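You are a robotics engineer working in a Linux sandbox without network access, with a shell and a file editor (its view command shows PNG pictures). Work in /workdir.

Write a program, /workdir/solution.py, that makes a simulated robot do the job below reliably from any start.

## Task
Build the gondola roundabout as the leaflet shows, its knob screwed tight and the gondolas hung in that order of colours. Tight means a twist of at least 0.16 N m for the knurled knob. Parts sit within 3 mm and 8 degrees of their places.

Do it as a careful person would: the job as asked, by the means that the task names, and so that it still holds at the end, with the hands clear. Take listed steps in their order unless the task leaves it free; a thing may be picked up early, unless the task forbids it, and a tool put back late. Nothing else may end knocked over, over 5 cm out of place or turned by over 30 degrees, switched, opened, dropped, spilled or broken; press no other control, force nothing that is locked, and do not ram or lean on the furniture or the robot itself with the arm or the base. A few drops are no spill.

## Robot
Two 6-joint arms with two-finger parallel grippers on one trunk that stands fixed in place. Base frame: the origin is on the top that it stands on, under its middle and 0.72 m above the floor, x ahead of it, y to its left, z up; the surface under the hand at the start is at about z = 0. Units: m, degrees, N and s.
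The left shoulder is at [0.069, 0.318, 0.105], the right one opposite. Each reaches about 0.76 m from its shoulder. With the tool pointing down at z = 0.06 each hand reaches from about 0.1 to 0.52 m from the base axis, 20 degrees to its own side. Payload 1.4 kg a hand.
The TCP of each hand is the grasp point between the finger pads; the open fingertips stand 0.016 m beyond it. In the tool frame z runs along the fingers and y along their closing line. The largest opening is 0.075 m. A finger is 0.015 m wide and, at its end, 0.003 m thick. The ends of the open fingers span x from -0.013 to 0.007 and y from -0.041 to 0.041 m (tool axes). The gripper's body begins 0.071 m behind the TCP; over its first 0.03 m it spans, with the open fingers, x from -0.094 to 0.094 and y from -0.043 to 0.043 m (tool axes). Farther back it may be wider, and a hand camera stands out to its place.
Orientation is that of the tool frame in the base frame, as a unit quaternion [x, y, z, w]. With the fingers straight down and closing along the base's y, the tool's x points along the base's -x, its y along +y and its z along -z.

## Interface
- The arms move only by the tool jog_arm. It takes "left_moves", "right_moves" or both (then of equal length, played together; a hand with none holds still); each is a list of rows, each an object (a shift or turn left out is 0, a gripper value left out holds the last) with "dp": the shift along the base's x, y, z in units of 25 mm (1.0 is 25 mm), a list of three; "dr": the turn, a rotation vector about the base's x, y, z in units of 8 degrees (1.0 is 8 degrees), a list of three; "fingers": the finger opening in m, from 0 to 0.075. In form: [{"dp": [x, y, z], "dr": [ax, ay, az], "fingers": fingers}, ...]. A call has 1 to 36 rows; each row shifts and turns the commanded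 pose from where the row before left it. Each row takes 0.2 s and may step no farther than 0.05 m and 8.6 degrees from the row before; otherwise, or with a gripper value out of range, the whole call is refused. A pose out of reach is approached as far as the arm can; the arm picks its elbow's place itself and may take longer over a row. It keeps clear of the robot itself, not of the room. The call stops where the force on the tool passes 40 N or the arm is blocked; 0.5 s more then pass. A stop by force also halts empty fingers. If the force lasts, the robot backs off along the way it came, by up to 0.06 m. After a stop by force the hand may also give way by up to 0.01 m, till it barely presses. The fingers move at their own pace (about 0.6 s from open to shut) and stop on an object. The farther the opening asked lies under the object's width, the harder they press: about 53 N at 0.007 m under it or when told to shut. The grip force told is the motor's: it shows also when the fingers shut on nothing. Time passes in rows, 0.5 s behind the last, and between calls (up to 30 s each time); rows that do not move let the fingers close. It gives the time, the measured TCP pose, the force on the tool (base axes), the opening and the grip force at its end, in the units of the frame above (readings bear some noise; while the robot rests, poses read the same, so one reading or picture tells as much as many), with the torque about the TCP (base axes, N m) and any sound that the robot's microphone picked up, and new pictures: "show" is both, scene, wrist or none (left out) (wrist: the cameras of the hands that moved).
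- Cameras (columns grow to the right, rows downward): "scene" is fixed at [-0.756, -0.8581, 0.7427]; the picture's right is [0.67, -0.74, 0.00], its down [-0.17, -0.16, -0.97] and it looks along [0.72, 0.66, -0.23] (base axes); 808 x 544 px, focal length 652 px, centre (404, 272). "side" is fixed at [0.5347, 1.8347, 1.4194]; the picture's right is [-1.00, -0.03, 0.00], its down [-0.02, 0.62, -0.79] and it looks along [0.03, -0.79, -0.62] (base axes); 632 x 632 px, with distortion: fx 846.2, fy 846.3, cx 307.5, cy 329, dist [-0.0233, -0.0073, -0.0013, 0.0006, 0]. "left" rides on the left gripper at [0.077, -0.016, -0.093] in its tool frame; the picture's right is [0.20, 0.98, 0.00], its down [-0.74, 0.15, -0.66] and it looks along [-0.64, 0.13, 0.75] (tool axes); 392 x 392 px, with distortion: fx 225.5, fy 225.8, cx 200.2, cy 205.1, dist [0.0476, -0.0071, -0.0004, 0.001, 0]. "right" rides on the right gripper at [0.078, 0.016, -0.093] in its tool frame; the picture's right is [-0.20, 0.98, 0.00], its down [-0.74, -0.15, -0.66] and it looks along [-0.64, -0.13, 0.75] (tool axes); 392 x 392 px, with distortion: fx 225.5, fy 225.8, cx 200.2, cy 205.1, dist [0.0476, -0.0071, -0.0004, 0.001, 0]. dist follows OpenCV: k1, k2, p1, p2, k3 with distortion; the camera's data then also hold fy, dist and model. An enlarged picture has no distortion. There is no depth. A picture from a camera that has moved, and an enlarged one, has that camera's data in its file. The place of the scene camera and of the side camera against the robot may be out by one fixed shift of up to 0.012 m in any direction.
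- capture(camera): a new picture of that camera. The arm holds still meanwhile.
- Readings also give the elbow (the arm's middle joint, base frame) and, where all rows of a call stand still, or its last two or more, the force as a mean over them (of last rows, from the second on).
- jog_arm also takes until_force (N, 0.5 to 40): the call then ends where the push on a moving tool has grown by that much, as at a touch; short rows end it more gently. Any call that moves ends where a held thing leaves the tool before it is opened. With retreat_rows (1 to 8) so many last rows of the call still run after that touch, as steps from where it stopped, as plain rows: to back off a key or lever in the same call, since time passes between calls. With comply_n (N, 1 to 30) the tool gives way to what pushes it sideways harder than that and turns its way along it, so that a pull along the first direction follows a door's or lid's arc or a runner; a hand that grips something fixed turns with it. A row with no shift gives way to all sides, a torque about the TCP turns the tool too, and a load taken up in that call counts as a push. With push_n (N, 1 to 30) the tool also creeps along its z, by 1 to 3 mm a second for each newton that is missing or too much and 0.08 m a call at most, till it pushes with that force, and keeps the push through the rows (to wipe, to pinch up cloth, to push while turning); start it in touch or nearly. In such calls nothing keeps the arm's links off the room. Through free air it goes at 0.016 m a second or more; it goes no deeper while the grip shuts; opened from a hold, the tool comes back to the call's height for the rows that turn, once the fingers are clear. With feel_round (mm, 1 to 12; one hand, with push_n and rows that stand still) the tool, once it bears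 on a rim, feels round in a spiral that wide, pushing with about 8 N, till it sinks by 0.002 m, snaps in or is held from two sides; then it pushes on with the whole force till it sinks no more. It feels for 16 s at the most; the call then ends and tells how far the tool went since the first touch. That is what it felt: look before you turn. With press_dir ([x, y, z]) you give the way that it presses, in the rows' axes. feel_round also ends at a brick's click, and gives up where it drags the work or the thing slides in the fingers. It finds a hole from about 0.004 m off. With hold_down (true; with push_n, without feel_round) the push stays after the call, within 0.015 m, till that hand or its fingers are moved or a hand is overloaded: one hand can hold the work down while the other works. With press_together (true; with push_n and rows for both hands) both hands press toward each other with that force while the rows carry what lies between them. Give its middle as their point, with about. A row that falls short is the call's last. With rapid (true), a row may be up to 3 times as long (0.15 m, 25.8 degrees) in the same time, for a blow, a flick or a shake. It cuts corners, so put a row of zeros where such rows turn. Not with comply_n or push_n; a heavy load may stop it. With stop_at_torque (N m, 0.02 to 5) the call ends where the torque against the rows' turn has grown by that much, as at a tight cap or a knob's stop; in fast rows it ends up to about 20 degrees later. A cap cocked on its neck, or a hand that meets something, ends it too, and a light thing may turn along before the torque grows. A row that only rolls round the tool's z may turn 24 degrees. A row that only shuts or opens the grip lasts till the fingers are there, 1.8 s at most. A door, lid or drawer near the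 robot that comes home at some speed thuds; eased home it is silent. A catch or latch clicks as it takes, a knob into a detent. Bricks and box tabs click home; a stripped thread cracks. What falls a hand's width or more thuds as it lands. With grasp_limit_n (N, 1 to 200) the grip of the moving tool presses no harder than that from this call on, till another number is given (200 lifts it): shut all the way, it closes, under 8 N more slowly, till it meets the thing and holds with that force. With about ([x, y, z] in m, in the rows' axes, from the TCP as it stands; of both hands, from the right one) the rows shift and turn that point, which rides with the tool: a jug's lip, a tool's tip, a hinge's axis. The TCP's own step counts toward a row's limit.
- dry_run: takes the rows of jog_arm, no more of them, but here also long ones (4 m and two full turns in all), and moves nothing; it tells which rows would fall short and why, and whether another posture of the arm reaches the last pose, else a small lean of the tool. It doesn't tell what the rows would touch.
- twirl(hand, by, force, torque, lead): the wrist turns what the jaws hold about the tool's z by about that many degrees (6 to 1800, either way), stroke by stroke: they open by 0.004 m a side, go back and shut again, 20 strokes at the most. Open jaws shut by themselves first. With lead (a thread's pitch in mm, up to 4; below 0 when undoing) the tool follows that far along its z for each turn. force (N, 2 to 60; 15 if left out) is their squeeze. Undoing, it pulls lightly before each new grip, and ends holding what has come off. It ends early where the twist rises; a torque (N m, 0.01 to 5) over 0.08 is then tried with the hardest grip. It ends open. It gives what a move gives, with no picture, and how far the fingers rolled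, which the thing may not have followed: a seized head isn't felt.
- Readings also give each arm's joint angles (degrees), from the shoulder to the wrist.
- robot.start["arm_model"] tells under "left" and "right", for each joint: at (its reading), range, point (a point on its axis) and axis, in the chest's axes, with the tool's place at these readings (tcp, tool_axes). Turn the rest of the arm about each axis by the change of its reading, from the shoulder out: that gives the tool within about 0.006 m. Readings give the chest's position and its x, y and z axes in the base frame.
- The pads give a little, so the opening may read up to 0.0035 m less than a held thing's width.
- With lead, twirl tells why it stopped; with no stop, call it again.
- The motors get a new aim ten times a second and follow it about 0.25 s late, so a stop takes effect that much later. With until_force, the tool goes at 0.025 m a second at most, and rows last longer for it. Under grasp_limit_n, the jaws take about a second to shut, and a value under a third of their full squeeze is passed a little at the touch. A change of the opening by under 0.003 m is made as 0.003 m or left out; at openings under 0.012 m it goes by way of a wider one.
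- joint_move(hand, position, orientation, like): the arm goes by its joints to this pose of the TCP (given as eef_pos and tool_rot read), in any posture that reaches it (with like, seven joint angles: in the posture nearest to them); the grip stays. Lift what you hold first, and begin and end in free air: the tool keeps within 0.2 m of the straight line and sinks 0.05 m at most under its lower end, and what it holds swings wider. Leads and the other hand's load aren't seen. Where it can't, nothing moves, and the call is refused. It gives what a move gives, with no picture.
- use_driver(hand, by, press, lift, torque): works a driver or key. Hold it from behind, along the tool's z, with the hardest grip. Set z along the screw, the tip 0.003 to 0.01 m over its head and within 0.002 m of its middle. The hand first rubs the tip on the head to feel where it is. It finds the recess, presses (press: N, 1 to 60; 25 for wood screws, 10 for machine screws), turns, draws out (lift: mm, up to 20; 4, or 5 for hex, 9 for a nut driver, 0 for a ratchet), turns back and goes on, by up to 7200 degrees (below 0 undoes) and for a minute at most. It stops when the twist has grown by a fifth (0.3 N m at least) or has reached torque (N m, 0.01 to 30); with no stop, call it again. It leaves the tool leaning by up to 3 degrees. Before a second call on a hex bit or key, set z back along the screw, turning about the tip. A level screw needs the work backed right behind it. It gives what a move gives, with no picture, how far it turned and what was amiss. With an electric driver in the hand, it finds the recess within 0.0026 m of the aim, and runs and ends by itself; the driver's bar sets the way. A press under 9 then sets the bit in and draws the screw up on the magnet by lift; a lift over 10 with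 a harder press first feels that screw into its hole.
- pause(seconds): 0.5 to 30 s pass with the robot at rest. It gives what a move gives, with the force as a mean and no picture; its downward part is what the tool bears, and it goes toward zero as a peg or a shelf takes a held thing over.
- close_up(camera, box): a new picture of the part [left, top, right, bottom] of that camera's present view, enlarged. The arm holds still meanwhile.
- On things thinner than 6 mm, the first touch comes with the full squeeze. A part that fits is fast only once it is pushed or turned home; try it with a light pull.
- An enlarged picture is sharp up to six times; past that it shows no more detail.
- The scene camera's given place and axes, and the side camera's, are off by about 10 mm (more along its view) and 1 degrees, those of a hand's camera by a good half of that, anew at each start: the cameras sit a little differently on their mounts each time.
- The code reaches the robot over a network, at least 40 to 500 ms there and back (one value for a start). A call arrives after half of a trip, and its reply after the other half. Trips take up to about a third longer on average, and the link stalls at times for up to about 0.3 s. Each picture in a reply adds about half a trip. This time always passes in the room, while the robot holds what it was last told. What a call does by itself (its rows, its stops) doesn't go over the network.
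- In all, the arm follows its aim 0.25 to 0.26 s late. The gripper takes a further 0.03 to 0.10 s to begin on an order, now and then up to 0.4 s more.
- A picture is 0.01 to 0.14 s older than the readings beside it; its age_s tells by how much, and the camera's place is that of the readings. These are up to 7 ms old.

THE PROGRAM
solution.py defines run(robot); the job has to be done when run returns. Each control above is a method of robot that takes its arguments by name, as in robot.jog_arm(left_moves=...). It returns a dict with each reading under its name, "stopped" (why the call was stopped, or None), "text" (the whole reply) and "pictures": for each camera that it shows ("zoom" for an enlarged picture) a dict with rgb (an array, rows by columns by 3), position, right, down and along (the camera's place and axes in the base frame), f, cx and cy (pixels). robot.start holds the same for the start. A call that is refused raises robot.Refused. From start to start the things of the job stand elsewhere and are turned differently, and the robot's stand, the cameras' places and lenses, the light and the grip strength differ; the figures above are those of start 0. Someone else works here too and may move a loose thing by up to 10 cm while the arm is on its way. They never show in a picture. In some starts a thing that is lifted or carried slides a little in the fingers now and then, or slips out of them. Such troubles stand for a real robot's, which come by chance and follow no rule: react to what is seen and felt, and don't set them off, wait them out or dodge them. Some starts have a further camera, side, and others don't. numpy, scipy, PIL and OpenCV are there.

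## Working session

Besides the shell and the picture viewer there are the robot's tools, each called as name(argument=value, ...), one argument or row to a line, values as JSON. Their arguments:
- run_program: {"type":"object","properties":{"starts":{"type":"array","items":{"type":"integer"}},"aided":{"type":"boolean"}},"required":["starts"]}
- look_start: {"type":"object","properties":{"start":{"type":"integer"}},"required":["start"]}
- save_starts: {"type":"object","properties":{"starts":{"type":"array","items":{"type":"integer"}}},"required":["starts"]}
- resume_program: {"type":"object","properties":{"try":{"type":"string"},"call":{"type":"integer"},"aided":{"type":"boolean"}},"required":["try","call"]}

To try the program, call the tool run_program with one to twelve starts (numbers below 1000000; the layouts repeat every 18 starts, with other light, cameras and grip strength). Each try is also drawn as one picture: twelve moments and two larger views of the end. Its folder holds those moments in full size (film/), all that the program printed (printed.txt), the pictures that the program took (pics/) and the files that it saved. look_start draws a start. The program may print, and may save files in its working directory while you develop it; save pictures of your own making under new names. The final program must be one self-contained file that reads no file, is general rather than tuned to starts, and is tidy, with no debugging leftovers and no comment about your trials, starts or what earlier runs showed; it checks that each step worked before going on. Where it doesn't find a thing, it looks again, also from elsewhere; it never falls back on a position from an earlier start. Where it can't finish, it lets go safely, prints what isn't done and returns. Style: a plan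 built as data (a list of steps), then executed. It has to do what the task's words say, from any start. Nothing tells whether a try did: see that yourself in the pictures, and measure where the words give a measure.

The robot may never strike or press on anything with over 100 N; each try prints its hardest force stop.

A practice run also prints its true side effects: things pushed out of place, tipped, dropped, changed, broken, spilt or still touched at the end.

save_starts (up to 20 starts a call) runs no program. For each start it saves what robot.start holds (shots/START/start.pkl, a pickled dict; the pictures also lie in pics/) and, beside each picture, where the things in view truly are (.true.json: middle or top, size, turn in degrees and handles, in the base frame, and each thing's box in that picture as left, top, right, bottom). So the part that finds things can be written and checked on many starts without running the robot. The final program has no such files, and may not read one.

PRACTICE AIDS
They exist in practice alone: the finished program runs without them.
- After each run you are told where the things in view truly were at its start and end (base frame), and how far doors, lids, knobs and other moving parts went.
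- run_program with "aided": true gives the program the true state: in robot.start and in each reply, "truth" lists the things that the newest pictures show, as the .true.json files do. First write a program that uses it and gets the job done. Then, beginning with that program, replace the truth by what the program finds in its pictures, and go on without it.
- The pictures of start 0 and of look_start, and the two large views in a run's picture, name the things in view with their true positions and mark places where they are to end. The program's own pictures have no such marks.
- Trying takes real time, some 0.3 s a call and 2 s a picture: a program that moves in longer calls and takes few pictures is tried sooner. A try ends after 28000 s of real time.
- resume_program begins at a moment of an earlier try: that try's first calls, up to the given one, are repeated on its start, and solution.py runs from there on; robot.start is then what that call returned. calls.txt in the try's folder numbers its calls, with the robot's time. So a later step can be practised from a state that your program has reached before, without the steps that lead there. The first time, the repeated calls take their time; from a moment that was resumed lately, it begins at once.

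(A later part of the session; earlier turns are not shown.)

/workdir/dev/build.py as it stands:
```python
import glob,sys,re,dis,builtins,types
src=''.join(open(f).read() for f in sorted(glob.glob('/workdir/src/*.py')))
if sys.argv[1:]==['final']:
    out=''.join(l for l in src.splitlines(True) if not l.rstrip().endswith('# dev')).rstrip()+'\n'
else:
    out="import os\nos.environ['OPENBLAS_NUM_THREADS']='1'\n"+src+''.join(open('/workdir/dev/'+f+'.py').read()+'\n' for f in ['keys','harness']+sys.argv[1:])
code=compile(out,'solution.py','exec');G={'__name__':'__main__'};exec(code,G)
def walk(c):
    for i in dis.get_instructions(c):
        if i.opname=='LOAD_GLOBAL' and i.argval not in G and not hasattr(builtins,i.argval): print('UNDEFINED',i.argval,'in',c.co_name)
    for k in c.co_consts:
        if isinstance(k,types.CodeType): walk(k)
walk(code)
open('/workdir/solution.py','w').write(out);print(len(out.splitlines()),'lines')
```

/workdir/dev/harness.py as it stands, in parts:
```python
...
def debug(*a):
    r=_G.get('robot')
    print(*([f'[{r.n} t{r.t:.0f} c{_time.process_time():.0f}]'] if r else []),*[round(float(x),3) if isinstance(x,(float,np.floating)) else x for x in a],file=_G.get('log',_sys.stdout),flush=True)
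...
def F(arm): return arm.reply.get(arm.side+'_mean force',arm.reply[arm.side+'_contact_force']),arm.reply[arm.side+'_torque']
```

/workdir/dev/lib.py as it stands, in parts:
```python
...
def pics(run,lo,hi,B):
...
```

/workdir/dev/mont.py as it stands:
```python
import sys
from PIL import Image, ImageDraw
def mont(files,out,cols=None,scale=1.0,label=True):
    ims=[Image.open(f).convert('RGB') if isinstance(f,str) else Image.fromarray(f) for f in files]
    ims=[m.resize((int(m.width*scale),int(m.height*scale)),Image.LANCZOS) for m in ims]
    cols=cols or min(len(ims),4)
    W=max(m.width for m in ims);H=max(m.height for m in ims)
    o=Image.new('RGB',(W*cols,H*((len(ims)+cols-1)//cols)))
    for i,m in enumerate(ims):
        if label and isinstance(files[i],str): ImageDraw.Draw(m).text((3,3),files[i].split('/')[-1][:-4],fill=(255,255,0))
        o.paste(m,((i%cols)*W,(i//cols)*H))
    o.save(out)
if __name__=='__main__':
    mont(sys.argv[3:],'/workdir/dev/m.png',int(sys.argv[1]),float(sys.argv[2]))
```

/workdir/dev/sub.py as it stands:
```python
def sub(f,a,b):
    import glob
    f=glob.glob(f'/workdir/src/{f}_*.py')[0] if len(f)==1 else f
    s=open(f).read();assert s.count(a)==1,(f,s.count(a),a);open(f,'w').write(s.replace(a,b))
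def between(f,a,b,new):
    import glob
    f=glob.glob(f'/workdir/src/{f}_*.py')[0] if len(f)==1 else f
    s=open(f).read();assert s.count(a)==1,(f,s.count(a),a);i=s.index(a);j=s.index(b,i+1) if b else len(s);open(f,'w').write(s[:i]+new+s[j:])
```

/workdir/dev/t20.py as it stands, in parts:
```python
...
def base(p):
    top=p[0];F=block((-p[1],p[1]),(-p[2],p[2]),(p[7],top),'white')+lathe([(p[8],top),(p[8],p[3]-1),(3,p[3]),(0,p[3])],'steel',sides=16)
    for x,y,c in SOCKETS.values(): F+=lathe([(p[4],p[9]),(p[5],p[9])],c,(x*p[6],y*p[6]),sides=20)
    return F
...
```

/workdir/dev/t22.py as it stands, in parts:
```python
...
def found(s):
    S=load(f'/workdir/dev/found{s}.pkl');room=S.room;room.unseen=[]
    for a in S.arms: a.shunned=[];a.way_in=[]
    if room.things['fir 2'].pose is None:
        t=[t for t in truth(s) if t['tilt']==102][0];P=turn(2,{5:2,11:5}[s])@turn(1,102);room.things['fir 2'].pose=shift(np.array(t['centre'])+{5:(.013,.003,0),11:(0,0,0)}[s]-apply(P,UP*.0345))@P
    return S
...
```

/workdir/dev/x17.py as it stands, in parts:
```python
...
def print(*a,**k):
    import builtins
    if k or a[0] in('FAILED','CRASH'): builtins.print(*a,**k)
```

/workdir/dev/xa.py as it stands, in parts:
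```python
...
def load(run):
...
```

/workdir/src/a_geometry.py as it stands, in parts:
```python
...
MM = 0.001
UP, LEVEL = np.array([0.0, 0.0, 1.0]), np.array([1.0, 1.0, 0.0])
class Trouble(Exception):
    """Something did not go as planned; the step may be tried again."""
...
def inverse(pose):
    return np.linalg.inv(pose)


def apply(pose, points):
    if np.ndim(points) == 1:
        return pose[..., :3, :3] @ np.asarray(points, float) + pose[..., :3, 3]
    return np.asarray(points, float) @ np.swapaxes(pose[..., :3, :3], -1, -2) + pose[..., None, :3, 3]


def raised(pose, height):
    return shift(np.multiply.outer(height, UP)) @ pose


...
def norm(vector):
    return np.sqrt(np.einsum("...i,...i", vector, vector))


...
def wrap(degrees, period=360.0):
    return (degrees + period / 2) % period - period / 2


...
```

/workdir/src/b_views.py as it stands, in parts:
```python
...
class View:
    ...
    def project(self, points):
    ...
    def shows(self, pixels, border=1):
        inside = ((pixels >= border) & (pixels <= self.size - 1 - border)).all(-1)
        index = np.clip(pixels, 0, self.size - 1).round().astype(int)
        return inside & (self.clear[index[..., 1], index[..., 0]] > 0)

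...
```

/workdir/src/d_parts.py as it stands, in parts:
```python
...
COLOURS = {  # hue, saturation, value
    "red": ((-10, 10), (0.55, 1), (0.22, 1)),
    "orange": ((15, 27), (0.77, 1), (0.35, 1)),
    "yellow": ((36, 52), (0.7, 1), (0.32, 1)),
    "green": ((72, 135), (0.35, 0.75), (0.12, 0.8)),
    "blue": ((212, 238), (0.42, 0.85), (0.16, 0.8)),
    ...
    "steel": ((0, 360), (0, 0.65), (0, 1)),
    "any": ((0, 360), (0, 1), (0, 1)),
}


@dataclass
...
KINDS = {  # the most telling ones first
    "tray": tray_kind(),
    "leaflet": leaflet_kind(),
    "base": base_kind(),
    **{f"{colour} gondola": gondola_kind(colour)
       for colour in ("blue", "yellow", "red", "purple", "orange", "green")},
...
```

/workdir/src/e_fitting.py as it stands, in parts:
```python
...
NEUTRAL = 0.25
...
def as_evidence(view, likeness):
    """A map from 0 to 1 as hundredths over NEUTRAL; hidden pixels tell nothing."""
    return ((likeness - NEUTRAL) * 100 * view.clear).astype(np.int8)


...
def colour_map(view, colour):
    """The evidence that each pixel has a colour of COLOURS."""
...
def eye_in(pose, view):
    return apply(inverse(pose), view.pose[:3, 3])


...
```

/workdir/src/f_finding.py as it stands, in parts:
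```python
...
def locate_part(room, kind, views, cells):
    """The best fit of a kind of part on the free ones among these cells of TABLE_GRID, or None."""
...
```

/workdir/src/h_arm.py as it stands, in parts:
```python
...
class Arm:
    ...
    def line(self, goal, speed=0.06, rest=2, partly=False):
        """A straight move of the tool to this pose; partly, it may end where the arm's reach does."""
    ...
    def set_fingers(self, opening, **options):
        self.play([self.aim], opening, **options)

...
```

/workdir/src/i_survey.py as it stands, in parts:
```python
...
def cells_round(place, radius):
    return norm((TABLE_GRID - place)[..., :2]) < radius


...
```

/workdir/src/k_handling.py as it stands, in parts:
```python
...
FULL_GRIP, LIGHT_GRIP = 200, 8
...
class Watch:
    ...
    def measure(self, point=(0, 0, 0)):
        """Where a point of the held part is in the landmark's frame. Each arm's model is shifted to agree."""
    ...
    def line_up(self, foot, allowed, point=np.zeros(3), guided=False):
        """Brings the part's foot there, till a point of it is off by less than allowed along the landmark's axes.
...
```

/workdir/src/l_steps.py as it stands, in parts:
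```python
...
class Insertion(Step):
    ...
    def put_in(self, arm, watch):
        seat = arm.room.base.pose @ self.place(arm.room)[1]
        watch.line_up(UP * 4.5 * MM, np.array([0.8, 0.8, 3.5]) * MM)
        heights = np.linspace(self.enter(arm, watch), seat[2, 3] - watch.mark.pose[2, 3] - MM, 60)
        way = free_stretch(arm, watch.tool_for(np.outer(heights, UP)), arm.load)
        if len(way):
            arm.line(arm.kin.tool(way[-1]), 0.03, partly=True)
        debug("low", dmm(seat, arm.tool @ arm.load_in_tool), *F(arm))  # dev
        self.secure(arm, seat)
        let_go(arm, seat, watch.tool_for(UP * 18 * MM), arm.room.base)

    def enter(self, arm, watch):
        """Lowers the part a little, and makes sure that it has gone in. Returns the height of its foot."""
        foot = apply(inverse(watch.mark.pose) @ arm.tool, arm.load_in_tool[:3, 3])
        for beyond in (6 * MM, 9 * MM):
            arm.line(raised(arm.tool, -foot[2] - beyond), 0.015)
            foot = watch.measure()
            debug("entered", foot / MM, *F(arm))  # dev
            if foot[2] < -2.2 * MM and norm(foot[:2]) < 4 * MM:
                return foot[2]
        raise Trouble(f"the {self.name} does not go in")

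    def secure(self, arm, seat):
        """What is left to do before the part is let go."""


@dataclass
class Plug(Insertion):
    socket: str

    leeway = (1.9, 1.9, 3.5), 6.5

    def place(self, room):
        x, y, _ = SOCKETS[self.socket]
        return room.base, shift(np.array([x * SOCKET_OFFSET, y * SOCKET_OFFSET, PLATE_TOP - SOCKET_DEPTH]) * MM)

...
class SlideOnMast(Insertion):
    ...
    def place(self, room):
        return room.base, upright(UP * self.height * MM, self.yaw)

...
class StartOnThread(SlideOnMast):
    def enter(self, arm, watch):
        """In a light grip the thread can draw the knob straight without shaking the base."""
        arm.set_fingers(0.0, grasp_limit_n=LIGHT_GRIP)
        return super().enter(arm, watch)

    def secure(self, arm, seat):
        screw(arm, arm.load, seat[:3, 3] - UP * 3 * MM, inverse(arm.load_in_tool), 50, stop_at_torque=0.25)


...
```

```bash
cd /workdir/dev && cat > t58.py <<'EOF'
from lib import *
sh=KINDS['wheel'].shape
for p in sorted(glob.glob('/workdir/runs/0[34][09]_start*/k*sight_wheel*.pkl')):
    v,pose,f=load(p)
    skin,cols=sh.skin(eye_in(f,v),400);px=v.project(apply(f,skin));ok=v.shows(px,3)&(cols=='grey')
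    hsv=cv2.cvtColor(cv2.GaussianBlur(v.rgb,(0,0),.7),cv2.COLOR_RGB2HSV_FULL);u=px[ok].round().astype(int);h=hsv[u[:,1],u[:,0]]*np.array([360/256,1/255,1/255]);h[:,0]=wrap(h[:,0])
    c=(colour_map(v,'grey')[u[:,1],u[:,0]]/100+NEUTRAL).mean()
    print(p.split('/')[-2],v.kin.side[0],ok.sum(),'%.2f'%c,np.percentile(h[:,0],[15,50,85]).round(),np.percentile(h[:,1],[15,50,85]).round(2),np.percentile(h[:,2],[15,50,85]).round(2))
EOF
python t58.py; grep -n '"grey"\|"felt"' ../src/*.py
```

```text
039_start36 l 191 0.96 [27. 28. 34.] [0.13 0.16 0.23] [0.19 0.3  0.43]
039_start37 r 214 0.31 [-142. -114.   31.] [0.04 0.09 0.18] [0.24 0.42 0.55]
039_start37 r 213 0.88 [25. 30. 32.] [0.08 0.09 0.13] [0.39 0.55 0.65]
039_start37 l 199 0.82 [ 0. 25. 37.] [0.03 0.06 0.13] [0.18 0.4  0.59]
039_start38 r 209 0.96 [25. 28. 31.] [0.18 0.2  0.23] [0.25 0.45 0.52]
039_start38 l 158 0.89 [30. 34. 39.] [0.07 0.12 0.22] [0.14 0.28 0.47]
039_start41 r 220 0.75 [-60.  17.  22.] [0.03 0.05 0.09] [0.24 0.51 0.62]
039_start41 l 193 0.95 [13. 22. 28.] [0.07 0.12 0.2 ] [0.13 0.26 0.52]
039_start42 r 186 0.93 [22. 30. 35.] [0.09 0.13 0.22] [0.19 0.35 0.43]
039_start42 l 169 0.92 [20. 25. 29.] [0.08 0.12 0.18] [0.15 0.31 0.49]
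039_start43 r 213 0.83 [-14.  15.  24.] [0.03 0.05 0.09] [0.26 0.45 0.52]
039_start43 l 173 0.42 [-120.  -20.   25.] [0.02 0.05 0.14] [0.14 0.26 0.49]
039_start44 r 199 0.95 [30. 37. 42.] [0.07 0.09 0.13] [0.25 0.51 0.55]
039_start44 l 206 0.91 [20. 27. 30.] [0.07 0.13 0.21] [0.16 0.32 0.54]
039_start45 l 172 0.63 [-120.   11.   30.] [0.02 0.05 0.11] [0.14 0.25 0.48]
039_start50 r 205 0.79 [-60.  17.  27.] [0.02 0.05 0.09] [0.21 0.37 0.5 ]
039_start50 l 189 0.89 [20. 30. 44.] [0.03 0.06 0.09] [0.21 0.35 0.44]
039_start53 l 177 0.81 [20. 27. 30.] [0.13 0.17 0.35] [0.13 0.25 0.4 ]
040_start57 l 180 0.32 [-130.  -60.    9.] [0.02 0.05 0.1 ] [0.16 0.28 0.53]
040_start57 r 194 0.81 [-20.   6.  11.] [0.05 0.07 0.11] [0.24 0.44 0.52]
040_start57 r 213 0.92 [ 0.  7. 13.] [0.06 0.07 0.13] [0.29 0.44 0.51]
040_start57 l 175 0.37 [-120.  -39.   17.] [0.02 0.04 0.1 ] [0.15 0.31 0.5 ]
040_start58 r 193 0.89 [ 0. 20. 28.] [0.03 0.08 0.13] [0.22 0.36 0.55]
040_start59 r 204 0.75 [33. 38. 45.] [0.08 0.12 0.16] [0.32 0.59 0.71]
040_start59 l 179 0.96 [30. 37. 48.] [0.05 0.1  0.19] [0.15 0.25 0.5 ]
040_start60 r 192 0.95 [13. 18. 24.] [0.11 0.13 0.19] [0.25 0.42 0.52]
040_start60 l 181 0.86 [10. 14. 17.] [0.18 0.2  0.27] [0.23 0.38 0.62]
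040_start64 r 194 0.91 [ 8. 22. 27.] [0.05 0.07 0.15] [0.22 0.45 0.49]
040_start66 r 187 0.71 [20. 25. 28.] [0.11 0.15 0.28] [0.16 0.37 0.72]
040_start67 r 182 0.85 [22. 28. 34.] [0.08 0.12 0.2 ] [0.26 0.42 0.64]
040_start69 r 212 0.97 [18. 21. 22.] [0.13 0.18 0.19] [0.27 0.53 0.6 ]
040_start69 l 173 0.96 [18. 22. 25.] [0.17 0.21 0.26] [0.15 0.24 0.36]
040_start70 l 177 0.91 [10. 20. 27.] [0.07 0.11 0.22] [0.18 0.3  0.45]
040_start71 l 181 0.29 [21. 22. 24.] [0.33 0.36 0.45] [0.18 0.31 0.47]
../src/d_parts.py:15:    "grey": ((-10, 60), (0.04, 0.25), (0.12, 0.58)),
../src/d_parts.py:17:    "felt": ((0, 360), (0, 0.25), (0.2, 0.55)),
../src/d_parts.py:111:    faces = [Face(felt * MM, "felt")]
../src/d_parts.py:115:    return Kind(Shape(faces, 360), "felt", solids, 0, 0)
../src/d_parts.py:133:            + [face for ends in FORK + [((14, 49.6), (-4.8, 4.8), (0, 7.3))] for face in block(*ends, "grey", yaw)])
../src/d_parts.py:137:    faces, solids = tube(15, 24, "grey"), [drum(15, 0, 24), drum(57, 0, 7.5)]
../src/d_parts.py:141:    return Kind(Shape(faces, 60), "grey", solids, 91, 24, grips=((19, 30),), sure=0.3, wobbles=True)
```

```bash
cd /workdir/dev && sed -n 60,140p lib.py | grep -n "def pics" -A14; cat t57.py; sed -n 60,75p ../src/d_parts.py; grep -n "^KINDS" -A22 ../src/d_parts.py
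```

```text
23:def pics(run,lo,hi,B):
24-    out=[];R=[];last=None
25-    for n,fn,k,r,aims in calls(run):
26-        if 'left_joint angles' in r: last=r
27-        if fn=='capture': R.append((n,k['camera'],last))
28-    fs=sorted(glob.glob(f'/workdir/runs/{run}/pics/*_[lr]*t.json'),key=lambda f:int(f.split('/')[-1].split('_')[0]))[4:];assert len(fs)==len(R),(len(fs),len(R))
29-    for f,(n,side,r) in zip(fs,R):
30-        if lo<=n<=hi:
31-            p=json.load(open(f));p['rgb']=cv2.imread(f[:-4]+'png')[...,::-1]
32-            for a in B.arms:a.read(r)
33-            arm=B.arms[side=='right'];arm.robot=type('R',(),dict(capture=lambda s,camera:dict(pictures={camera:p})))();v=arm.look();v.n=n;arm.robot=None;out.append(v)
34-    return out
from lib import *
B=load('../runs/040_start64/k0679_step.pkl');room=B.room;kind=KINDS['wheel'];ims=[]
for lo,hi in ((509,576),(600,660),(680,745)):
  V=pics('040_start64',lo,hi,B);t0=time.time()
  f=locate_tumbled(room,kind,V,cells_round(UP,np.inf));print(f.score,f.edges,f.colour,apply(f.pose,kind.shape.middle),lean(f.pose),time.time()-t0)
  ims+=[crop(e.view,[(kind.shape,f.pose)],f.pose[:3,3],.11,320,700) for e in f.found[:2]]
cv2.imwrite('m.png',np.hstack(ims[:5])[...,::-1])
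    solids: list
    radius: float
    height: float
    lying: tuple = None     # when it lies: the angle of its axis, the height of its foot's middle
    grips: tuple = ()       # the heights at which the pads may hold it, and its widths there
    sure: float = 0.42      # a fit with this score leaves no doubt
    reversible: bool = False
    steady: bool = True     # it may be stood on the table
    wobbles: bool = False   # fitted, it may still tip and spin
    play: float = 0         # badly fitted, it may lean by this much

    @cached_property
    def spot(self):
        """The middle of what has its colour."""
        own = self.shape.colours == self.colour
        return np.average(self.shape.centres[own], 0, self.shape.areas[own]) * UP
188:KINDS = {  # the most telling ones first
189-    "tray": tray_kind(),
190-    "leaflet": leaflet_kind(),
191-    "base": base_kind(),
192-    **{f"{colour} gondola": gondola_kind(colour)
193-       for colour in ("blue", "yellow", "red", "purple", "orange", "green")},
194-    "wheel": wheel_kind(),
195-    "fir": fir_kind(),
196-    "knob": knob_kind(),
197-    "short sleeve": tube_kind(10, 24, "red", 17),
198-    **{f"{colour} flag": flag_kind(colour) for colour in ("blue", "red")},
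199-    "roof": roof_kind(),
200-    "house": tube_kind(26, 30, "cream", 22),
201-    "long sleeve": tube_kind(12, 36, "wood", 28),
202-    "ring": tube_kind(13, 9, "brass", 10),
203-}
204-
205-
206-@dataclass(eq=False)
207-class Thing:
208-    name: str
209-    kind: Kind
210-    pose: np.ndarray = None   # None while it is in a hand or has not been found
```

```bash
cd /workdir/dev && cat > t59.py <<'EOF'
# wheel in survey pictures: true and best false score with old / new colour
from lib import *
kind=KINDS['wheel']
def cm(new):
    @lru_cache(100)
    def colour_map(view, colour):
        hsv = cv2.cvtColor(cv2.GaussianBlur(view.rgb, (0, 0), 0.7), cv2.COLOR_RGB2HSV_FULL)
        rng=COLOURS[colour]
        if new and colour=='grey': rng=((-10, 60), (0.04, 0.28), (0.12, 0.62))
        low, high = np.transpose(rng)
        away = np.arange(256)[:, None] * (360 / 256, 1 / 255, 1 / 255) - (low + high) / 2
        off = np.maximum(np.abs(wrap(away)) - (high - low) / 2, 0) / (4.0, 0.07, 0.08)
        hue, saturation, value = cv2.split(cv2.LUT(hsv, np.exp(-off[None] ** 2 / 2).astype(np.float32)))
        glare = 0.7 * (view.rgb[..., 1] > 240) * (colour in ("wood", "brass", "cream"))
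        if new and colour=='grey': hue=np.maximum(hue,.65*(hsv[...,1]<28))
        return as_evidence(view, np.maximum(hue * saturation * value, glare))
    return colour_map
for d in sorted(glob.glob('/workdir/runs/0[34][09]_start*'))[int(sys.argv[1])::2]:
    run=d.split('/')[-1]
    if run.startswith('030'): continue
    f=sorted(glob.glob(d+'/k*_step.pkl'))[0];B=load(f);n=int(f.split('/')[-1][1:5]);room=B.room
    try: V=pics(run,0,n,B)
    except AssertionError as e: print(run,e);continue
    w=room.things['wheel'];p=w.pose;w.pose=None;o=[run]
    keepers={t:t.pose for t in room.parts}
    for t in room.parts:
        if 'gondola' not in t.name: t.pose=None
    for new in (0,1):
        colour_map=cm(new);t0=time.time()
        a=locate_part(room,kind,V,cells_round(UP,np.inf));t1=time.time()-t0
        b=locate_part(room,kind,V,~cells_round(p[:3,3],.15))
        o+=['| %.2f (e %.2f) err %.0f %.0fs'%(a.score,a.edges,norm(a.pose[:3,3]-p[:3,3])/MM,t1) if a else '| None','false %.2f'%(b.score if b else 0)]
    print(*o,flush=True)
EOF
(python t59.py 0 > o0.txt 2>&1 &  python t59.py 1 > o1.txt 2>&1; wait); cat o0.txt o1.txt
```

```text
039_start37 | 0.45 (e 0.55) err 1 1s false 0.00 | 0.45 (e 0.55) err 1 1s false 0.00
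039_start41 | 0.48 (e 0.52) err 2 1s false 0.00 | 0.48 (e 0.52) err 2 1s false 0.00
039_start43 | 0.44 (e 0.55) err 1 10s false 0.00 | 0.44 (e 0.55) err 1 10s false 0.00
039_start45 | 0.50 (e 0.57) err 1 1s false 0.00 | 0.50 (e 0.57) err 1 1s false 0.00
039_start53 | 0.57 (e 0.60) err 2 1s false 0.00 | 0.57 (e 0.60) err 2 1s false 0.00
040_start58 | 0.65 (e 0.68) err 1 1s false 0.00 | 0.65 (e 0.68) err 1 1s false 0.00
040_start60 | 0.35 (e 0.38) err 1 1s false 0.00 | 0.35 (e 0.38) err 1 1s false 0.00
040_start66 | 0.30 (e 0.39) err 2 12s false 0.00 | 0.30 (e 0.39) err 2 12s false 0.00
040_start69 | 0.41 (e 0.42) err 2 2s false 0.00 | 0.41 (e 0.42) err 2 1s false 0.00
040_start71 | 0.47 (e 0.53) err 1 1s false 0.00 | 0.47 (e 0.53) err 1 1s false 0.00
039_start36 | 0.55 (e 0.57) err 1 1s false 0.00 | 0.55 (e 0.57) err 1 1s false 0.00
039_start38 | 0.56 (e 0.60) err 2 1s false 0.00 | 0.56 (e 0.60) err 2 1s false 0.00
039_start42 | 0.44 (e 0.46) err 2 2s false 0.00 | 0.44 (e 0.46) err 2 1s false 0.00
039_start44 | 0.54 (e 0.60) err 1 1s false 0.00 | 0.54 (e 0.60) err 1 1s false 0.00
039_start50 | 0.35 (e 0.40) err 1 1s false 0.00 | 0.35 (e 0.40) err 1 1s false 0.00
040_start57 | 0.27 (e 0.35) err 3 9s false 0.00 | 0.27 (e 0.35) err 3 9s false 0.00
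040_start59 | 0.57 (e 0.59) err 1 1s false 0.00 | 0.57 (e 0.59) err 1 1s false 0.00
040_start64 | 0.37 (e 0.40) err 1 1s false 0.00 | 0.37 (e 0.40) err 1 1s false 0.00
040_start67 | 0.57 (e 0.61) err 1 2s false 0.00 | 0.57 (e 0.61) err 1 1s false 0.00
040_start70 | 0.47 (e 0.50) err 1 2s false 0.00 | 0.47 (e 0.50) err 1 1s false 0.00
```

```bash
cd /workdir/dev && sed -i 's/colour_map=cm(new);/import lib;lib.colour_map=cm(new);/' t59.py && (python t59.py 0 > o0.txt 2>&1 &  python t59.py 1 > o1.txt 2>&1; wait); cat o0.txt o1.txt
```

```text
039_start37 | 0.45 (e 0.55) err 1 1s false 0.00 | 0.45 (e 0.51) err 1 1s false 0.00
039_start41 | 0.48 (e 0.52) err 2 1s false 0.00 | 0.50 (e 0.53) err 2 1s false 0.00
039_start43 | 0.44 (e 0.55) err 1 9s false 0.00 | 0.52 (e 0.55) err 1 1s false 0.00
039_start45 | 0.50 (e 0.57) err 1 1s false 0.00 | 0.55 (e 0.58) err 1 1s false 0.00
039_start53 | 0.57 (e 0.60) err 2 1s false 0.00 | 0.59 (e 0.60) err 2 1s false 0.00
040_start58 | 0.65 (e 0.68) err 1 1s false 0.00 | 0.41 (e 0.44) err 1 1s false 0.00
040_start60 | 0.35 (e 0.38) err 1 2s false 0.00 | 0.37 (e 0.40) err 2 1s false 0.00
040_start66 | 0.30 (e 0.39) err 2 11s false 0.00 | 0.28 (e 0.35) err 1 13s false 0.00
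040_start69 | 0.41 (e 0.42) err 2 1s false 0.00 | 0.37 (e 0.39) err 1 1s false 0.00
040_start71 | 0.47 (e 0.53) err 1 2s false 0.00 | 0.46 (e 0.52) err 2 13s false 0.00
039_start36 | 0.55 (e 0.57) err 1 1s false 0.00 | 0.55 (e 0.56) err 1 1s false 0.00
039_start38 | 0.56 (e 0.60) err 2 1s false 0.00 | 0.57 (e 0.60) err 2 1s false 0.00
039_start42 | 0.44 (e 0.46) err 2 1s false 0.00 | 0.43 (e 0.45) err 2 1s false 0.00
039_start44 | 0.54 (e 0.60) err 1 1s false 0.00 | 0.55 (e 0.60) err 1 1s false 0.00
039_start50 | 0.35 (e 0.40) err 1 1s false 0.00 | 0.30 (e 0.33) err 0 1s false 0.00
040_start57 | 0.27 (e 0.35) err 3 8s false 0.00 | 0.31 (e 0.35) err 2 1s false 0.00
040_start59 | 0.57 (e 0.59) err 1 1s false 0.00 | 0.55 (e 0.56) err 2 1s false 0.00
040_start64 | 0.37 (e 0.40) err 1 1s false 0.00 | 0.31 (e 0.34) err 2 13s false 0.00
040_start67 | 0.57 (e 0.61) err 1 1s false 0.00 | 0.59 (e 0.61) err 1 1s false 0.00
040_start70 | 0.47 (e 0.50) err 1 2s false 0.00 | 0.48 (e 0.50) err 1 1s false 0.00
```

```bash
cd /workdir && grep -n "sure=\|LIKELY" src/*.py | cut -c1-170
```

```text
src/d_parts.py:141:    return Kind(Shape(faces, 60), "grey", solids, 91, 24, grips=((19, 30),), sure=0.3, wobbles=True)
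src/d_parts.py:146:                lying=(90, radius), grips=((grip, 2 * radius),), sure=0.6 if radius > 20 else 0.47, reversible=True)
src/f_finding.py:203:LIKELY = 0.27    # the least score of a fit that is believed
src/f_finding.py:256:        if found.score > (best.score if best else 0.5 * LIKELY) and room.has_space(kind, found.pose):
src/f_finding.py:286:            if found and found.score > (best.score if best else 0.5 * LIKELY):
src/i_survey.py:110:        found = found if found and found.score > LIKELY else None
src/i_survey.py:113:        return other if other and other.score > 1.15 * (found.score if found else LIKELY) else found
src/i_survey.py:120:            if found and (tumbled or found.score < min(kind.sure, 1.3 * LIKELY)):
src/i_survey.py:188:                room.move(thing, found.pose if found.score > LIKELY else locate_base(views))
src/k_handling.py:27:    if found.score < LIKELY:
src/k_handling.py:207:        if min(found.score, found.weakest, beside.score) < 0.75 * LIKELY:
src/k_handling.py:275:    seen = found.score > LIKELY and beside.edges > LIKELY
```

```bash
cd /workdir && cat src/j_grasps.py src/g_room.py
```

```text
# ---------------------------------------------------------------- choosing how to hold a part

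GAPES = np.array([5.5, 4.2, 3]) * MM   # how far each open finger may stand off a part
TILTS, SPINS = np.arange(-150, 151, 6), np.arange(0, 360, 15)
EXTRA_CARRY = 4.0                      # what setting a part down on the way costs


@dataclass(eq=False)
class Station:
    """A pose at which a part is taken or left."""
    pose: np.ndarray
    laden: np.ndarray   # the shift from there at which the hand, with the part, is in free air
    empty: np.ndarray   # the same for the hand alone
    give: float = 0.0   # how far what carries the part there yields to the fingertips

    @property
    def way(self):
        return np.r_[[self.empty], np.linspace(self.laden, 0, 4)]

    def way_in(self, tool):
        """The laden tool comes in level, if at all, and then goes down to this pose."""
        return [shift(self.laden) @ tool] + [raised(tool, self.laden[2])] * bool(self.laden[:2].any())


def table_station(kind, pose):
    """A part on the table is reached from straight above."""
    rise = 0.055 if lean(pose) < 45 and kind.height - kind.grips[0][0] > 20 else 0.04
    return Station(pose, UP * rise, UP * rise)


@lru_cache(None)
def grasps_of(kind):
    """By grip, tilt and spin: the tool in the part's frame, the part's width, and whether the hand fits there."""
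    heights, widths = np.transpose(kind.grips) * MM
    tools = raised(pointing(SPINS, TILTS[:, None]) @ shift(-PINCH), heights[:, None, None])
    widths = widths[:, None, None] + np.zeros(tools.shape[:3])
    fits = np.ones(widths.shape, bool)
    if kind.shape.period == 180:    # a flag is held by the faces or by the edges of its cloth
        widths[0][:, SPINS % 180 == 90] = FLAG_THICKNESS * MM
        fits[..., SPINS % 90 > 0] = False
    if kind.shape.period == 60:     # the camera is to look down between the wheel's spokes
        fits[..., SPINS % 60 != 30] = False
    for grip, (_, width) in enumerate(kind.grips):
        finger = FINGER_BALLS + (0, width * MM / 2 + 2 * MM, 0, 0)
        hand = np.r_[HAND_BALLS, LEFT_CAMERA_BALLS, finger, finger * (1, -1, 1, 1)]
        fits[grip] &= gaps_to([kind.solids], placed(tools[grip], hand)).min(-1) > 1.5 * MM
        if heights[grip] > (kind.height - 4) * MM:
            fits[grip, np.abs(TILTS) > 72] = False
    return tools, widths, fits


def strain(arm, tools, station, width, ignore, least_gap=2 * MM):
    """How awkward it is to bring the tool to each of these poses at a station; infinite if it cannot be done."""
    q, hand = arm.kin.joints(shift(station.way)[:, None] @ tools), hand_balls(arm.kin, width + 2 * GAPES[-1])
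    hand[hand[:, 3] < 4 * MM, 3] -= station.give
    slack, costs = arm.kin.slack(q).min(0), np.full(len(tools), np.inf)
    for batch in batches(np.flatnonzero((slack > 2) & (np.abs(q[..., 4]).max(0) < 76)), 200):
        batch = batch[arm.clearance(q[-1, batch], hand, ignore, alone=True) > least_gap]
        for some in batches(batch, 60):
            gap = arm.clearance(q[:, some], hand, ignore, alone=True).min(0).clip(least_gap)
            costs[some] = np.where(gap > least_gap, 8 * MM / gap + (9 * MM / gap) ** 2, np.inf)
    return costs + np.nan_to_num(5 / slack.clip(1) + (q[-1, :, 4] / 55) ** 2 + (q[-1, :, 5] / 150) ** 2
                                 + 5 * arm.aversion(q).max(0))


def opening_for(arm, tool, width, ignore):
    """How wide to open round a part here, so that the fingers clear both the part and what stands round it."""
    q = arm.kin.joints(raised(tool, np.array([0, 0.01, 0.02])))
    gaps = [arm.clearance(np.where(np.isnan(q), arm.q, q), hand_balls(arm.kin, width + 2 * gape), ignore).min() for gape in GAPES]
    return width + 2 * GAPES[np.argmax(np.minimum(gaps, GAPES) + 0.5 * GAPES)]


@dataclass
class Carry:
    """An arm takes a part at one station and brings it to another."""
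    part: Thing
    arm: Arm
    tool_in_part: np.ndarray
    width: float
    start: Station
    end: Station
    cost: float


class Chooser:
    """Plans how a part gets to its goal: at once, or set down and taken anew on the way."""

    def __init__(self, room, arms, part, ignore=()):
        self.room, self.arms, self.part, self.kind, self.ignore = room, arms, part, part.kind, [part, *ignore]
        self.tools, self.widths, self.fits = grasps_of(part.kind)

    def costs(self, station):
        """By arm, grip, tilt and spin: how awkward that grasp is at this station."""
        tools = station.pose @ self.tools
        slant = np.abs(tools[..., 2, 1])                    # of the line between the pads
        thinnest = 8.5 * MM * (lean(station.pose) < 45)     # a peg's stem can be got at only while it lies
        costs = np.full((len(self.arms),) + self.widths.shape, np.inf)
        for own, arm in zip(costs, self.arms):
            for width in np.unique(self.widths[self.widths > thinnest]):
                some = self.fits & (slant < 0.45) & (self.widths == width)
                own[some] = strain(arm, tools[some], station, width, self.ignore)
        costs[:, 1:] += 0.7
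        return costs + 10 * slant ** 2

    def with_symmetry(self, costs):
        """A part may be left in any pose that looks the same, so each grasp costs as little as the best of its like."""
        like = (SPINS[:, None] - SPINS) % (self.kind.shape.period or 1) == 0
        return np.where(like, costs[..., None, :], np.inf).min(-1)

    def free_spots(self, count):
        """Level, roomy places for setting the part down, near the middle of the table first."""
        radius, round_about = max(self.kind.shape.reach, 0.03), heading(np.arange(0, 360, 30))
        places = grid(np.arange(0.16, 0.45, 0.01), np.arange(-0.35, 0.6, 0.01), 0.0)
        under, beside = (self.room.level(places[:, None] + round_about * r) for r in (min(radius + 0.012, 0.055), radius + 0.012))
        places[:, 2] = under.min(1).clip(0, TRAY_TOP * MM)
        space = np.min([solid.distances(places + UP * 0.015) for group in self.room.obstacles([self.part]) for solid in group], 0)
        worth = np.minimum(space - radius, 0.05) - 0.15 * norm(places - (0.26, 0.02, 0)) + places[:, 2]
        worth[(np.maximum(under, beside).max(1) > places[:, 2]) | (space < 0.92 * radius + 0.006)] = -np.inf
        for _ in range(count):
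            if np.isfinite(worth.max()):
                spot = places[worth.argmax()]
                worth[norm(places - spot) < 0.09] = -np.inf
                yield spot

    def relays(self, spot):
        """The stations at which the part could rest on this spot, the safest first."""
        kind = self.kind
        poses = list(upright(spot, np.arange(0, kind.shape.period or 1, max(kind.shape.period // 4, 1))))
        if kind.lying and (self.part.pose is None or lean(self.part.pose) > 45 or not kind.steady):
            lying = raised(turn(2, np.arange(0, 360, 30)) @ turn(1, kind.lying[0]), kind.lying[1] * MM)
            poses += list(shift(spot - apply(lying, kind.shape.middle) * LEVEL) @ lying)
        return sorted((table_station(kind, pose) for pose in poses
                       if gaps_to(self.room.obstacles([self.part]), placed(pose, kind.balls)).min() > 6 * MM), key=self.toll)

    def toll(self, relay):
        """What it costs to set the part down there: a peg that is stood on the table may topple."""
        return EXTRA_CARRY * (1 if self.kind.steady or lean(relay.pose) > 45 else 8)

    def final_costs(self, goal):
        """At the goal a part is held by its upper end, best by the nearer arm and so that the camera sees under it."""
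        costs, reaches = self.costs(goal), np.array([norm(goal.pose[:3, 3] - arm.kin.foot) for arm in self.arms])
        costs[:, [height < 0.4 * self.kind.height for height, _ in self.kind.grips]] = np.inf
        aside = norm(apply(self.tools, self.arms[0].kin.camera_in_tool[:3, 3] * (1, 0, 1))[..., :2])
        return costs + 20 * (1 - aside / 0.065).clip(0) + 40 * (reaches - reaches.min())[:, None, None, None]

    def best(self, start, plans):
        """The cheapest carry; plans holds the costs of all grasps for each station that it may end at."""
        end = min(plans, key=lambda station: plans[station].min())
        number, *grasp = np.unravel_index(plans[end].argmin(), plans[end].shape)
        debug("carry", self.part.name, self.arms[number].side, "grip", grasp[0], "tilt", TILTS[grasp[1]], "cost", plans[end].min(), self.costs(start)[(number, *grasp)], (end.pose[:3, 3], end.pose[:3, 2]))  # dev
        return Carry(self.part, self.arms[number], self.tools[tuple(grasp)], self.widths[tuple(grasp)], start, end, plans[end].min())

    def first_carry(self, goal):
        """The first carry of the best plan. A part that sits badly in its place is taken out the way it came in."""
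        start = replace(goal, pose=self.part.pose) if self.part.on else table_station(self.kind, self.part.pose)
        first, last = self.costs(start), self.with_symmetry(self.final_costs(goal))
        plans, takes = {goal: first + last}, {}
        for spot, detours in zip(self.free_spots(5), (1.5, 3, 6, 15, 30)):
            enough = first.min() + last.min() + detours * EXTRA_CARRY
            if min(total.min() for total in plans.values()) <= enough:
                break
            takes.update({relay: self.costs(relay) for relay in self.relays(spot)})
            leaves = {relay: self.with_symmetry(costs) + self.toll(relay) for relay, costs in takes.items()}
            onward = np.min([last] + [leaves[relay] + (takes[relay] + last).min() for relay in takes], 0)
            plans.update({relay: first + leaves[relay] + (takes[relay] + onward).min() for relay in takes})
        return self.best(start, plans)

    def carry_aside(self):
        start = table_station(self.kind, self.part.pose)
        first, relays = self.costs(start), [relay for spot in self.free_spots(2) for relay in self.relays(spot)]
        plans = {relay: first + self.with_symmetry(self.costs(relay)) + self.toll(relay) for relay in relays}
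        return self.best(start, plans or {start: first + np.inf})


def next_carry(room, arms, part, goal):
    """What to carry next so as to bring a part to its goal: the part, or a loose neighbour that is in the way."""
    def distance(other):
        return min(norm(other.middle - part.middle), norm(other.middle - goal.pose[:3, 3]))

    def cost_without(others):
        return Chooser(room, arms, part, others).first_carry(goal).cost + 1.5 * EXTRA_CARRY * len(others)

    carry = Chooser(room, arms, part).first_carry(goal)
    near = [other for other in room.parts if other is not part and other.pose is not None and not other.on and distance(other) < 0.2]
    if near and carry.cost > 6 * EXTRA_CARRY:
        cost = cost_without(near)
        for other in sorted(near, key=distance, reverse=True):
            fewer = [one for one in near if one is not other]
            if cost - 1.5 * EXTRA_CARRY * len(fewer) < carry.cost:
                cost, near = min((cost, near), (cost_without(fewer), fewer), key=lambda choice: choice[0])
        if cost < carry.cost:
            asides = [Chooser(room, arms, other).carry_aside() for other in near]
            carry = min([carry, *asides], key=lambda one: one.cost)
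    return carry


def pushes(room, arms, part):
    """Yields ways to push a part along the table: the cost, the arm, the tool's pose behind the part, and its stroke."""
    kind, chooser = part.kind, Chooser(room, arms, part)
    skin = apply(part.pose, kind.balls[:, :3]) - part.middle
    attitudes = (pointing(SPINS, np.arange(0, 75, 12)[:, None]) @ turn(2, SPINS[::3, None, None])).reshape(-1, 4, 4)
    for way, length in itertools.product(heading(SPINS), (0.04, 0.07, 0.1, 0.13)):
        track = shift(np.linspace(0.01 * way, length * way, 12)) @ part.pose
        here, there = room.level(part.middle + np.outer((0, length), way))
        gaps = gaps_to(room.obstacles([part]) + room.floor(), placed(track, kind.balls))
        if gaps.min() < -3 * MM or there < min(here, TRAY_TOP * MM):
            continue
        tip = part.middle + way * ((skin @ way).min() - 14 * MM) + UP * max(skin[:, 2].min() + 7 * MM, -3 * MM)
        tools = shift(tip) @ attitudes @ shift(-PINCH)
        stroke = Station(part.pose, (length + 8 * MM) * way, UP * 0.015 - 0.01 * way)
        for arm in arms:
            costs = strain(arm, tools, stroke, 0.0, [part])
            costs[gaps_to([part.solids], placed(tools, hand_balls(arm.kin, 0.0))).min(-1) < 2 * MM] = np.inf
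            if np.isfinite(costs.min()):
                grasp_cost = chooser.costs(table_station(kind, raised(track[-1], there - here))).min()
                push_again = 120 - 500 * min(norm((track[-1] - room.base.pose)[:2, 3]), 0.15)
                yield costs.min() + 20 * length + min(grasp_cost, push_again), arm, tools[costs.argmin()], stroke


# ---------------------------------------------------------------- what the arms have to keep clear of

FAR = 0.04
TRUNK = [drum(50, 0, 50), drum(32, 50, 160), box((-260, 10), (-32, 32), (100, 800))]
FOOT = [box((-36, 36), (-100, 100), (0, 4)), drum(40, 0, 140)]
# The cores that the robot's own guard keeps the hands away from.
CORES = {"trunk": [drum(34, 0, 40), drum(7, -40, 500).at(shift((0.008, 0, 0.09)) @ turn(1, -19))],
         "foot": box((-22, 22), (-88, 88), (0, 42)), "shoulder": box((-30, 44), (-5, 5), (-12, 12)),
         "upper arm": box((-10, 10), (-20, 20), (0, 264))}
TABLE = box((-900, 900), (-1500, 1500), (-100, 0))
# Round the tray, in its frame: a rack beside a box, two benches and the wall.
FURNITURE = [box((160, 400), (-715, -346), (-9, 40)), box((-130, 500), (522, 1500), (-9, 185)),
             box((-300, 500), (-1800, -718), (-9, 230)), box((390, 600), (-1800, 1500), (-9, 1500))]
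# Until they have been seen: whatever stands on the table, and whatever stands round it.
UNSEEN_PARTS = [box((-900, 900), (-1500, 1500), (0, 95))]
UNSEEN_FURNITURE = UNSEEN_PARTS + [box((near, 900), (-1500, 1500), (0, top))
                                   for near, top in ((100, 205), (520, 300), (600, 1500))]


def gaps_to(groups, some_balls):
    """The gap from each ball to the nearest solid of these groups, up to FAR."""
    flat = some_balls.reshape(-1, 4)
    gaps = np.full(len(flat), FAR)
    lows, highs = np.array((flat[:, :3] - flat[:, 3:] - FAR).T), np.array((flat[:, :3] + flat[:, 3:] + FAR).T)
    for solids in filter(None, groups):
        corners = np.concatenate([solid.corners for solid in solids])
        near = np.flatnonzero(lows[2] < corners[:, 2].max())
        for k in (1, 0):
            near = near[(lows[k, near] < corners[:, k].max()) & (highs[k, near] > corners[:, k].min())]
        for solid in solids if len(near) else ():
            gaps[near] = np.minimum(gaps[near], solid.distances(flat[near, :3]) - flat[near, 3])
    return gaps.reshape(some_balls.shape[:-1])


def guard_gap(kin, q, hand):
    """How far these postures are from being refused because the hand would meet the robot's body."""
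    frames, hand = kin.frames(q), hand[hand[:, 3] > 0]
    guarded = np.concatenate([placed(frames[3], WRIST_BALLS + (0, 0, 0, 15 * MM)),
                              placed(frames[6], np.c_[hand[:, :3], np.minimum(hand[:, 3] + 22 * MM, 37 * MM)])], -2)
    feet = [[CORES["foot"].at(shift(kin.foot * (1, side, 0)))] for side in (-1, 1)]
    return np.min([gaps_to([CORES["trunk"], *feet], guarded),
                   gaps_to([[CORES["shoulder"]]], placed(inverse(frames[0]), guarded)),
                   gaps_to([[CORES["upper arm"]]], placed(inverse(frames[1]), guarded))], (0, -1))


def thinned(some_balls):
    """All the large balls and a few of the small ones."""
    radii = some_balls.reshape(-1, *some_balls.shape[-2:])[0, :, 3]
    return some_balls[..., (radii > 15 * MM) | (np.arange(len(radii)) % 3 == 0), :]


def gap_between(ones, others):
    """Roughly the least gap between two sets of balls; either may be a stack of sets."""
    ones, others = thinned(ones).astype(np.float32), thinned(others).astype(np.float32)
    a, b = ones[..., :3], np.swapaxes(others[..., :3], -1, -2)
    squares = (a * a).sum(-1)[..., None] + (b * b).sum(-2)[..., None, :] - 2 * a @ b
    return (np.sqrt(np.abs(squares)) - ones[..., 3, None] - others[..., None, :, 3]).min((-1, -2))


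def sight_lines(eyes, targets):
    """Small balls along the lines from the eyes to the targets, but for their ends."""
    way = unit(targets - eyes)
    points = np.linspace(eyes + 0.03 * way, targets - 0.02 * way, 30, axis=1)
    return np.concatenate([points, np.full(points.shape[:2] + (1,), 4 * MM)], -1)


class Room:
    """What is known of the table and of the things on it."""

    def __init__(self, names):
        self.things = {name: Thing(name, KINDS[name.rstrip(" 12")]) for name in ("tray", "leaflet", "base", *names)}
        self.tray, self.leaflet, self.base, *self.parts = self.things.values()
        self.kins = []
        self.unseen = UNSEEN_FURNITURE

    @property
    def fixtures(self):
        feet = [solid.at(kin.stand @ shift(kin.foot * LEVEL)) for kin in self.kins for solid in FOOT]
        furniture = [] if self.leaflet.pose is None else self.leaflet.solids + [solid.at(self.tray.pose) for solid in FURNITURE]
        return TRUNK + feet + furniture

    def standing(self, ignore=()):
        return [thing for thing in self.things.values() if thing.pose is not None and thing not in ignore]

    def shapes(self, ignore=()):
        """The shapes that may hide something from a camera, with their poses."""
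        return [(thing.kind.shape, thing.pose) for thing in self.standing(ignore)]

    def obstacles(self, ignore=()):
        """Groups of solids: all that stands on the table or round it."""
        return [[solid] for solid in self.fixtures] + [thing.solids for thing in self.standing([self.leaflet, *ignore])]

    def floor(self):
        """Groups of solids: what loose parts rest on."""
        slabs = (box(TRAY_X, TRAY_Y, (-TRAY_TOP, 0)), self.tray.pose), (PLATE, self.base.pose)
        return [[TABLE]] + [[slab.at(pose)] for slab, pose in slabs if pose is not None]

    def level(self, points):
        """The height of the base's plate, the tray or the bare table under these points."""
        x, y, _ = np.moveaxis(apply(inverse(self.tray.pose), points), -1, 0) / MM
        on_tray = (x > TRAY_X[0]) & (x < TRAY_X[1]) & (y > TRAY_Y[0]) & (y < TRAY_Y[1])
        on_plate = np.abs(apply(inverse(self.base.pose), points)[..., :2]).max(-1) < self.base.kind.radius * MM
        return (TRAY_TOP * on_tray + PLATE_TOP * on_plate) * MM

    def move(self, thing, pose):
        """Notes a thing's new pose; what it carries goes along."""
        for rider in self.parts:
            if rider.on is thing:
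                self.move(rider, pose @ inverse(thing.pose) @ rider.pose)
        thing.pose = pose

    def vacant(self, points):
        """Where nothing is known to stand."""
        return gaps_to(self.obstacles(), np.insert(points, 3, 0.0, -1)) > 3 * MM

    def has_space(self, kind, pose):
        body = placed(pose, np.r_[kind.balls, [[*kind.spot, 7 * MM]]])
        return gaps_to([thing.solids for thing in self.standing()], body).min() > -4 * MM
```

```bash
cd /workdir/dev && python - <<'EOF'
from sub import *
sub('f','''LIKELY = 0.27    # the least score of a fit that is believed
''','')
sub('d','''    "grey": ((-10, 60), (0.04, 0.25), (0.12, 0.58)),''','''    "grey": ((-10, 60), (0.04, 0.28), (0.12, 0.6)),''')
sub('d','''    "any": ((0, 360), (0, 1), (0, 1)),
}
''','''    "any": ((0, 360), (0, 1), (0, 1)),
}
LIKELY = 0.27    # as a rule, the least score of a fit that is believed
''')
sub('d','''    sure: float = 0.42      # a fit with this score leaves no doubt
''','''    likely: float = LIKELY
    sure: float = 0.42      # a fit with this score leaves no doubt
''')
sub('d','sure=0.3, wobbles','likely=0.21, sure=0.3, wobbles')
sub('e','''    glare = 0.7 *''','''    if colour == "grey":    # a camera's cast may give it any hue
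        hue = np.maximum(hue, 0.65 * (hsv[..., 1] < 28))
    glare = 0.7 *''')
sub('i','found if found and found.score > LIKELY else None','found if found and found.score > kind.likely else None')
sub('i','(found.score if found else LIKELY)','(found.score if found else kind.likely)')
sub('k','    if found.score < LIKELY:','    if found.score < thing.kind.likely:')
sub('k','seen = found.score > LIKELY and','seen = found.score > part.kind.likely and')
sub('l','''        watch.line_up(UP * 4.5 * MM, np.array([0.8, 0.8, 3.5]) * MM)
        heights =''','''        heights =''')
between('l','''    def enter(self, arm, watch):
        """Lowers the part a little''','''    def secure(self, arm, seat):
        """What is left''','''    def enter(self, arm, watch):
        """Brings the part's foot in a little, and makes sure of it. Returns the foot's height."""
        over = UP * 4.5 * MM
        for _ in range(2):
            watch.line_up(over, np.array([0.8, 0.8, 3.5]) * MM)
            self.prepare(arm)
            foot = apply(inverse(watch.mark.pose) @ arm.tool, arm.load_in_tool[:3, 3])
            for beyond in (6 * MM, 9 * MM):
                arm.line(raised(arm.tool, -foot[2] - beyond), 0.015)
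                foot = watch.measure()
                debug("entered", foot / MM, *F(arm))  # dev
                if foot[2] < -2.2 * MM and norm(foot[:2]) < 4 * MM:
                    return foot[2]
            over = over - 0.6 * np.clip(foot * LEVEL, -2 * MM, 2 * MM)    # the joints' friction will lead it aside again
            arm.line(raised(arm.tool, 9 * MM - foot[2]), 0.025)
        raise Trouble(f"the {self.name} does not go in")

    def prepare(self, arm):
        """What is to be done before the part touches its place."""

''')
sub('l','''    def enter(self, arm, watch):
        """In a light grip the thread can draw the knob straight without shaking the base."""
        arm.set_fingers(0.0, grasp_limit_n=LIGHT_GRIP)
        return super().enter(arm, watch)
''','''    def prepare(self, arm):
        """In a light grip the thread can draw the knob straight without shaking the base."""
        arm.set_fingers(0.0, grasp_limit_n=LIGHT_GRIP)
''')
EOF
cd /workdir && python dev/build.py x17; cat dev/harness.py | head -60
```

```text
2896 lines
# ---- development harness (never in the final program)
import pickle as _pickle, sys as _sys, time as _time, os as _os, traceback as _tb, io as _io
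cv2.setNumThreads(0)
np.set_printoptions(precision=3,suppress=True,linewidth=220)
class _Pk(_pickle.Pickler):
    def persistent_id(s,o):
        if isinstance(o,type) and globals().get(o.__name__) is o and o.__module__==Kind.__module__: return ('c',o.__name__)
        if isinstance(o,Kind): return ('k',[n for n,k in KINDS.items() if k is o][0])
        if isinstance(o,_Rec): return ('r',0)
class _Un(_pickle.Unpickler):
    def persistent_load(s,p): return {'c':lambda:globals()[p[1]],'k':lambda:KINDS[p[1]],'r':lambda:_G.get('robot')}[p[0]]()
_G={}
def _vstate(v):
    d=dict(v.__dict__);d['cache']={};d['clear']=np.packbits(d['clear']);return d
def _vset(v,d):
    v.__dict__.update(d);v.clear=np.unpackbits(v.clear)[:v.size.prod()].reshape(v.size[::-1]).copy()
View.__getstate__=_vstate;View.__setstate__=_vset
def save(name,obj):
    with open(name+'.pkl','wb') as f: _Pk(f).dump(obj)
def load(path):
    with open(path,'rb') as f: o=_Un(f).load()
    if hasattr(o,'room'):
        o.room.kins=[a.kin for a in o.arms]
        for a in o.arms:
            if not hasattr(a,'shunned'): a.shunned=[];a.way_in=[]
    return o
def debug(*a):
    r=_G.get('robot')
    print(*([f'[{r.n} t{r.t:.0f} c{_time.process_time():.0f}]'] if r else []),*[round(float(x),3) if isinstance(x,(float,np.floating)) else x for x in a],file=_G.get('log',_sys.stdout),flush=True)
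def keep(tag,obj):
    if 'robot' in _G: save(f'k{_G["robot"].n:04d}_{tag}'.replace(' ','_'),obj)
class _Rec:
    def __init__(s,robot): s.r=robot;s.start=robot.start;s.Refused=robot.Refused;s.n=0;s.t=0;s.truth={};s.firs=[];s.last=robot.start
    def __getattr__(s,name):
        def call(**k):
            r=getattr(s.r,name)(**k);s.n+=1;s.t=r.get('time_s',s.t)
            _pickle.dump((s.n,name,k,{a:b for a,b in r.items() if a not in ('pictures','text')},_G.pop('aims',None)),_G['calls']);_G['calls'].flush()
            for t in r.get('truth') or []:
                key=t['name'];old=s.truth.get(key);c=np.array(t['centre'])
                if key=='toy fir':
                    if not any(norm(c-o)<.004 for o in s.firs): s.firs.append(c);old=dict(centre=[0,0,0]) if len(s.firs)>2 else None
                    else: old=None
                if old and norm(c-old['centre'])>.004 and min(norm(c-np.array(s.last[h+'_eef_pos'])) for h in ('left','right'))>.07: debug('TRUTH moved',key,old['centre'],t['centre'],t.get('yaw'),t.get('tilt'))
                s.truth[key]=t
            if 'left_eef_pos' in r: s.last=r
            for a,b in r.items():
                if b and not a.startswith(('left_','right_','chest','text','time','pict','truth','head','left joints','right joints')): debug('NOTE',a,b)
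            return r
        return call
def _begin(robot):
    _G['robot']=_Rec(robot);_G['log']=open('log.txt','w');_G['calls']=open('calls.pkl','wb')
    _G['layout']=int(np.argmin(norm(np.array(KEYS)-np.r_[robot.start['left_eef_pos'],robot.start['right_eef_pos']])))
    return _G['robot']
def resume(robot,path):
    robot=_begin(robot);S=load(path)
    for a in S.arms: a.read(robot.start)
    return S
def resume_found(robot):
    robot=_begin(robot);S=load(f'/workdir/dev/found{_G["lay"]}.pkl');S.room.unseen=[];S.views=[]
    for a in S.arms: a.robot=robot;a.read(robot.start);a.lead=np.zeros(6);a.stickiness=np.zeros((6,2))
```

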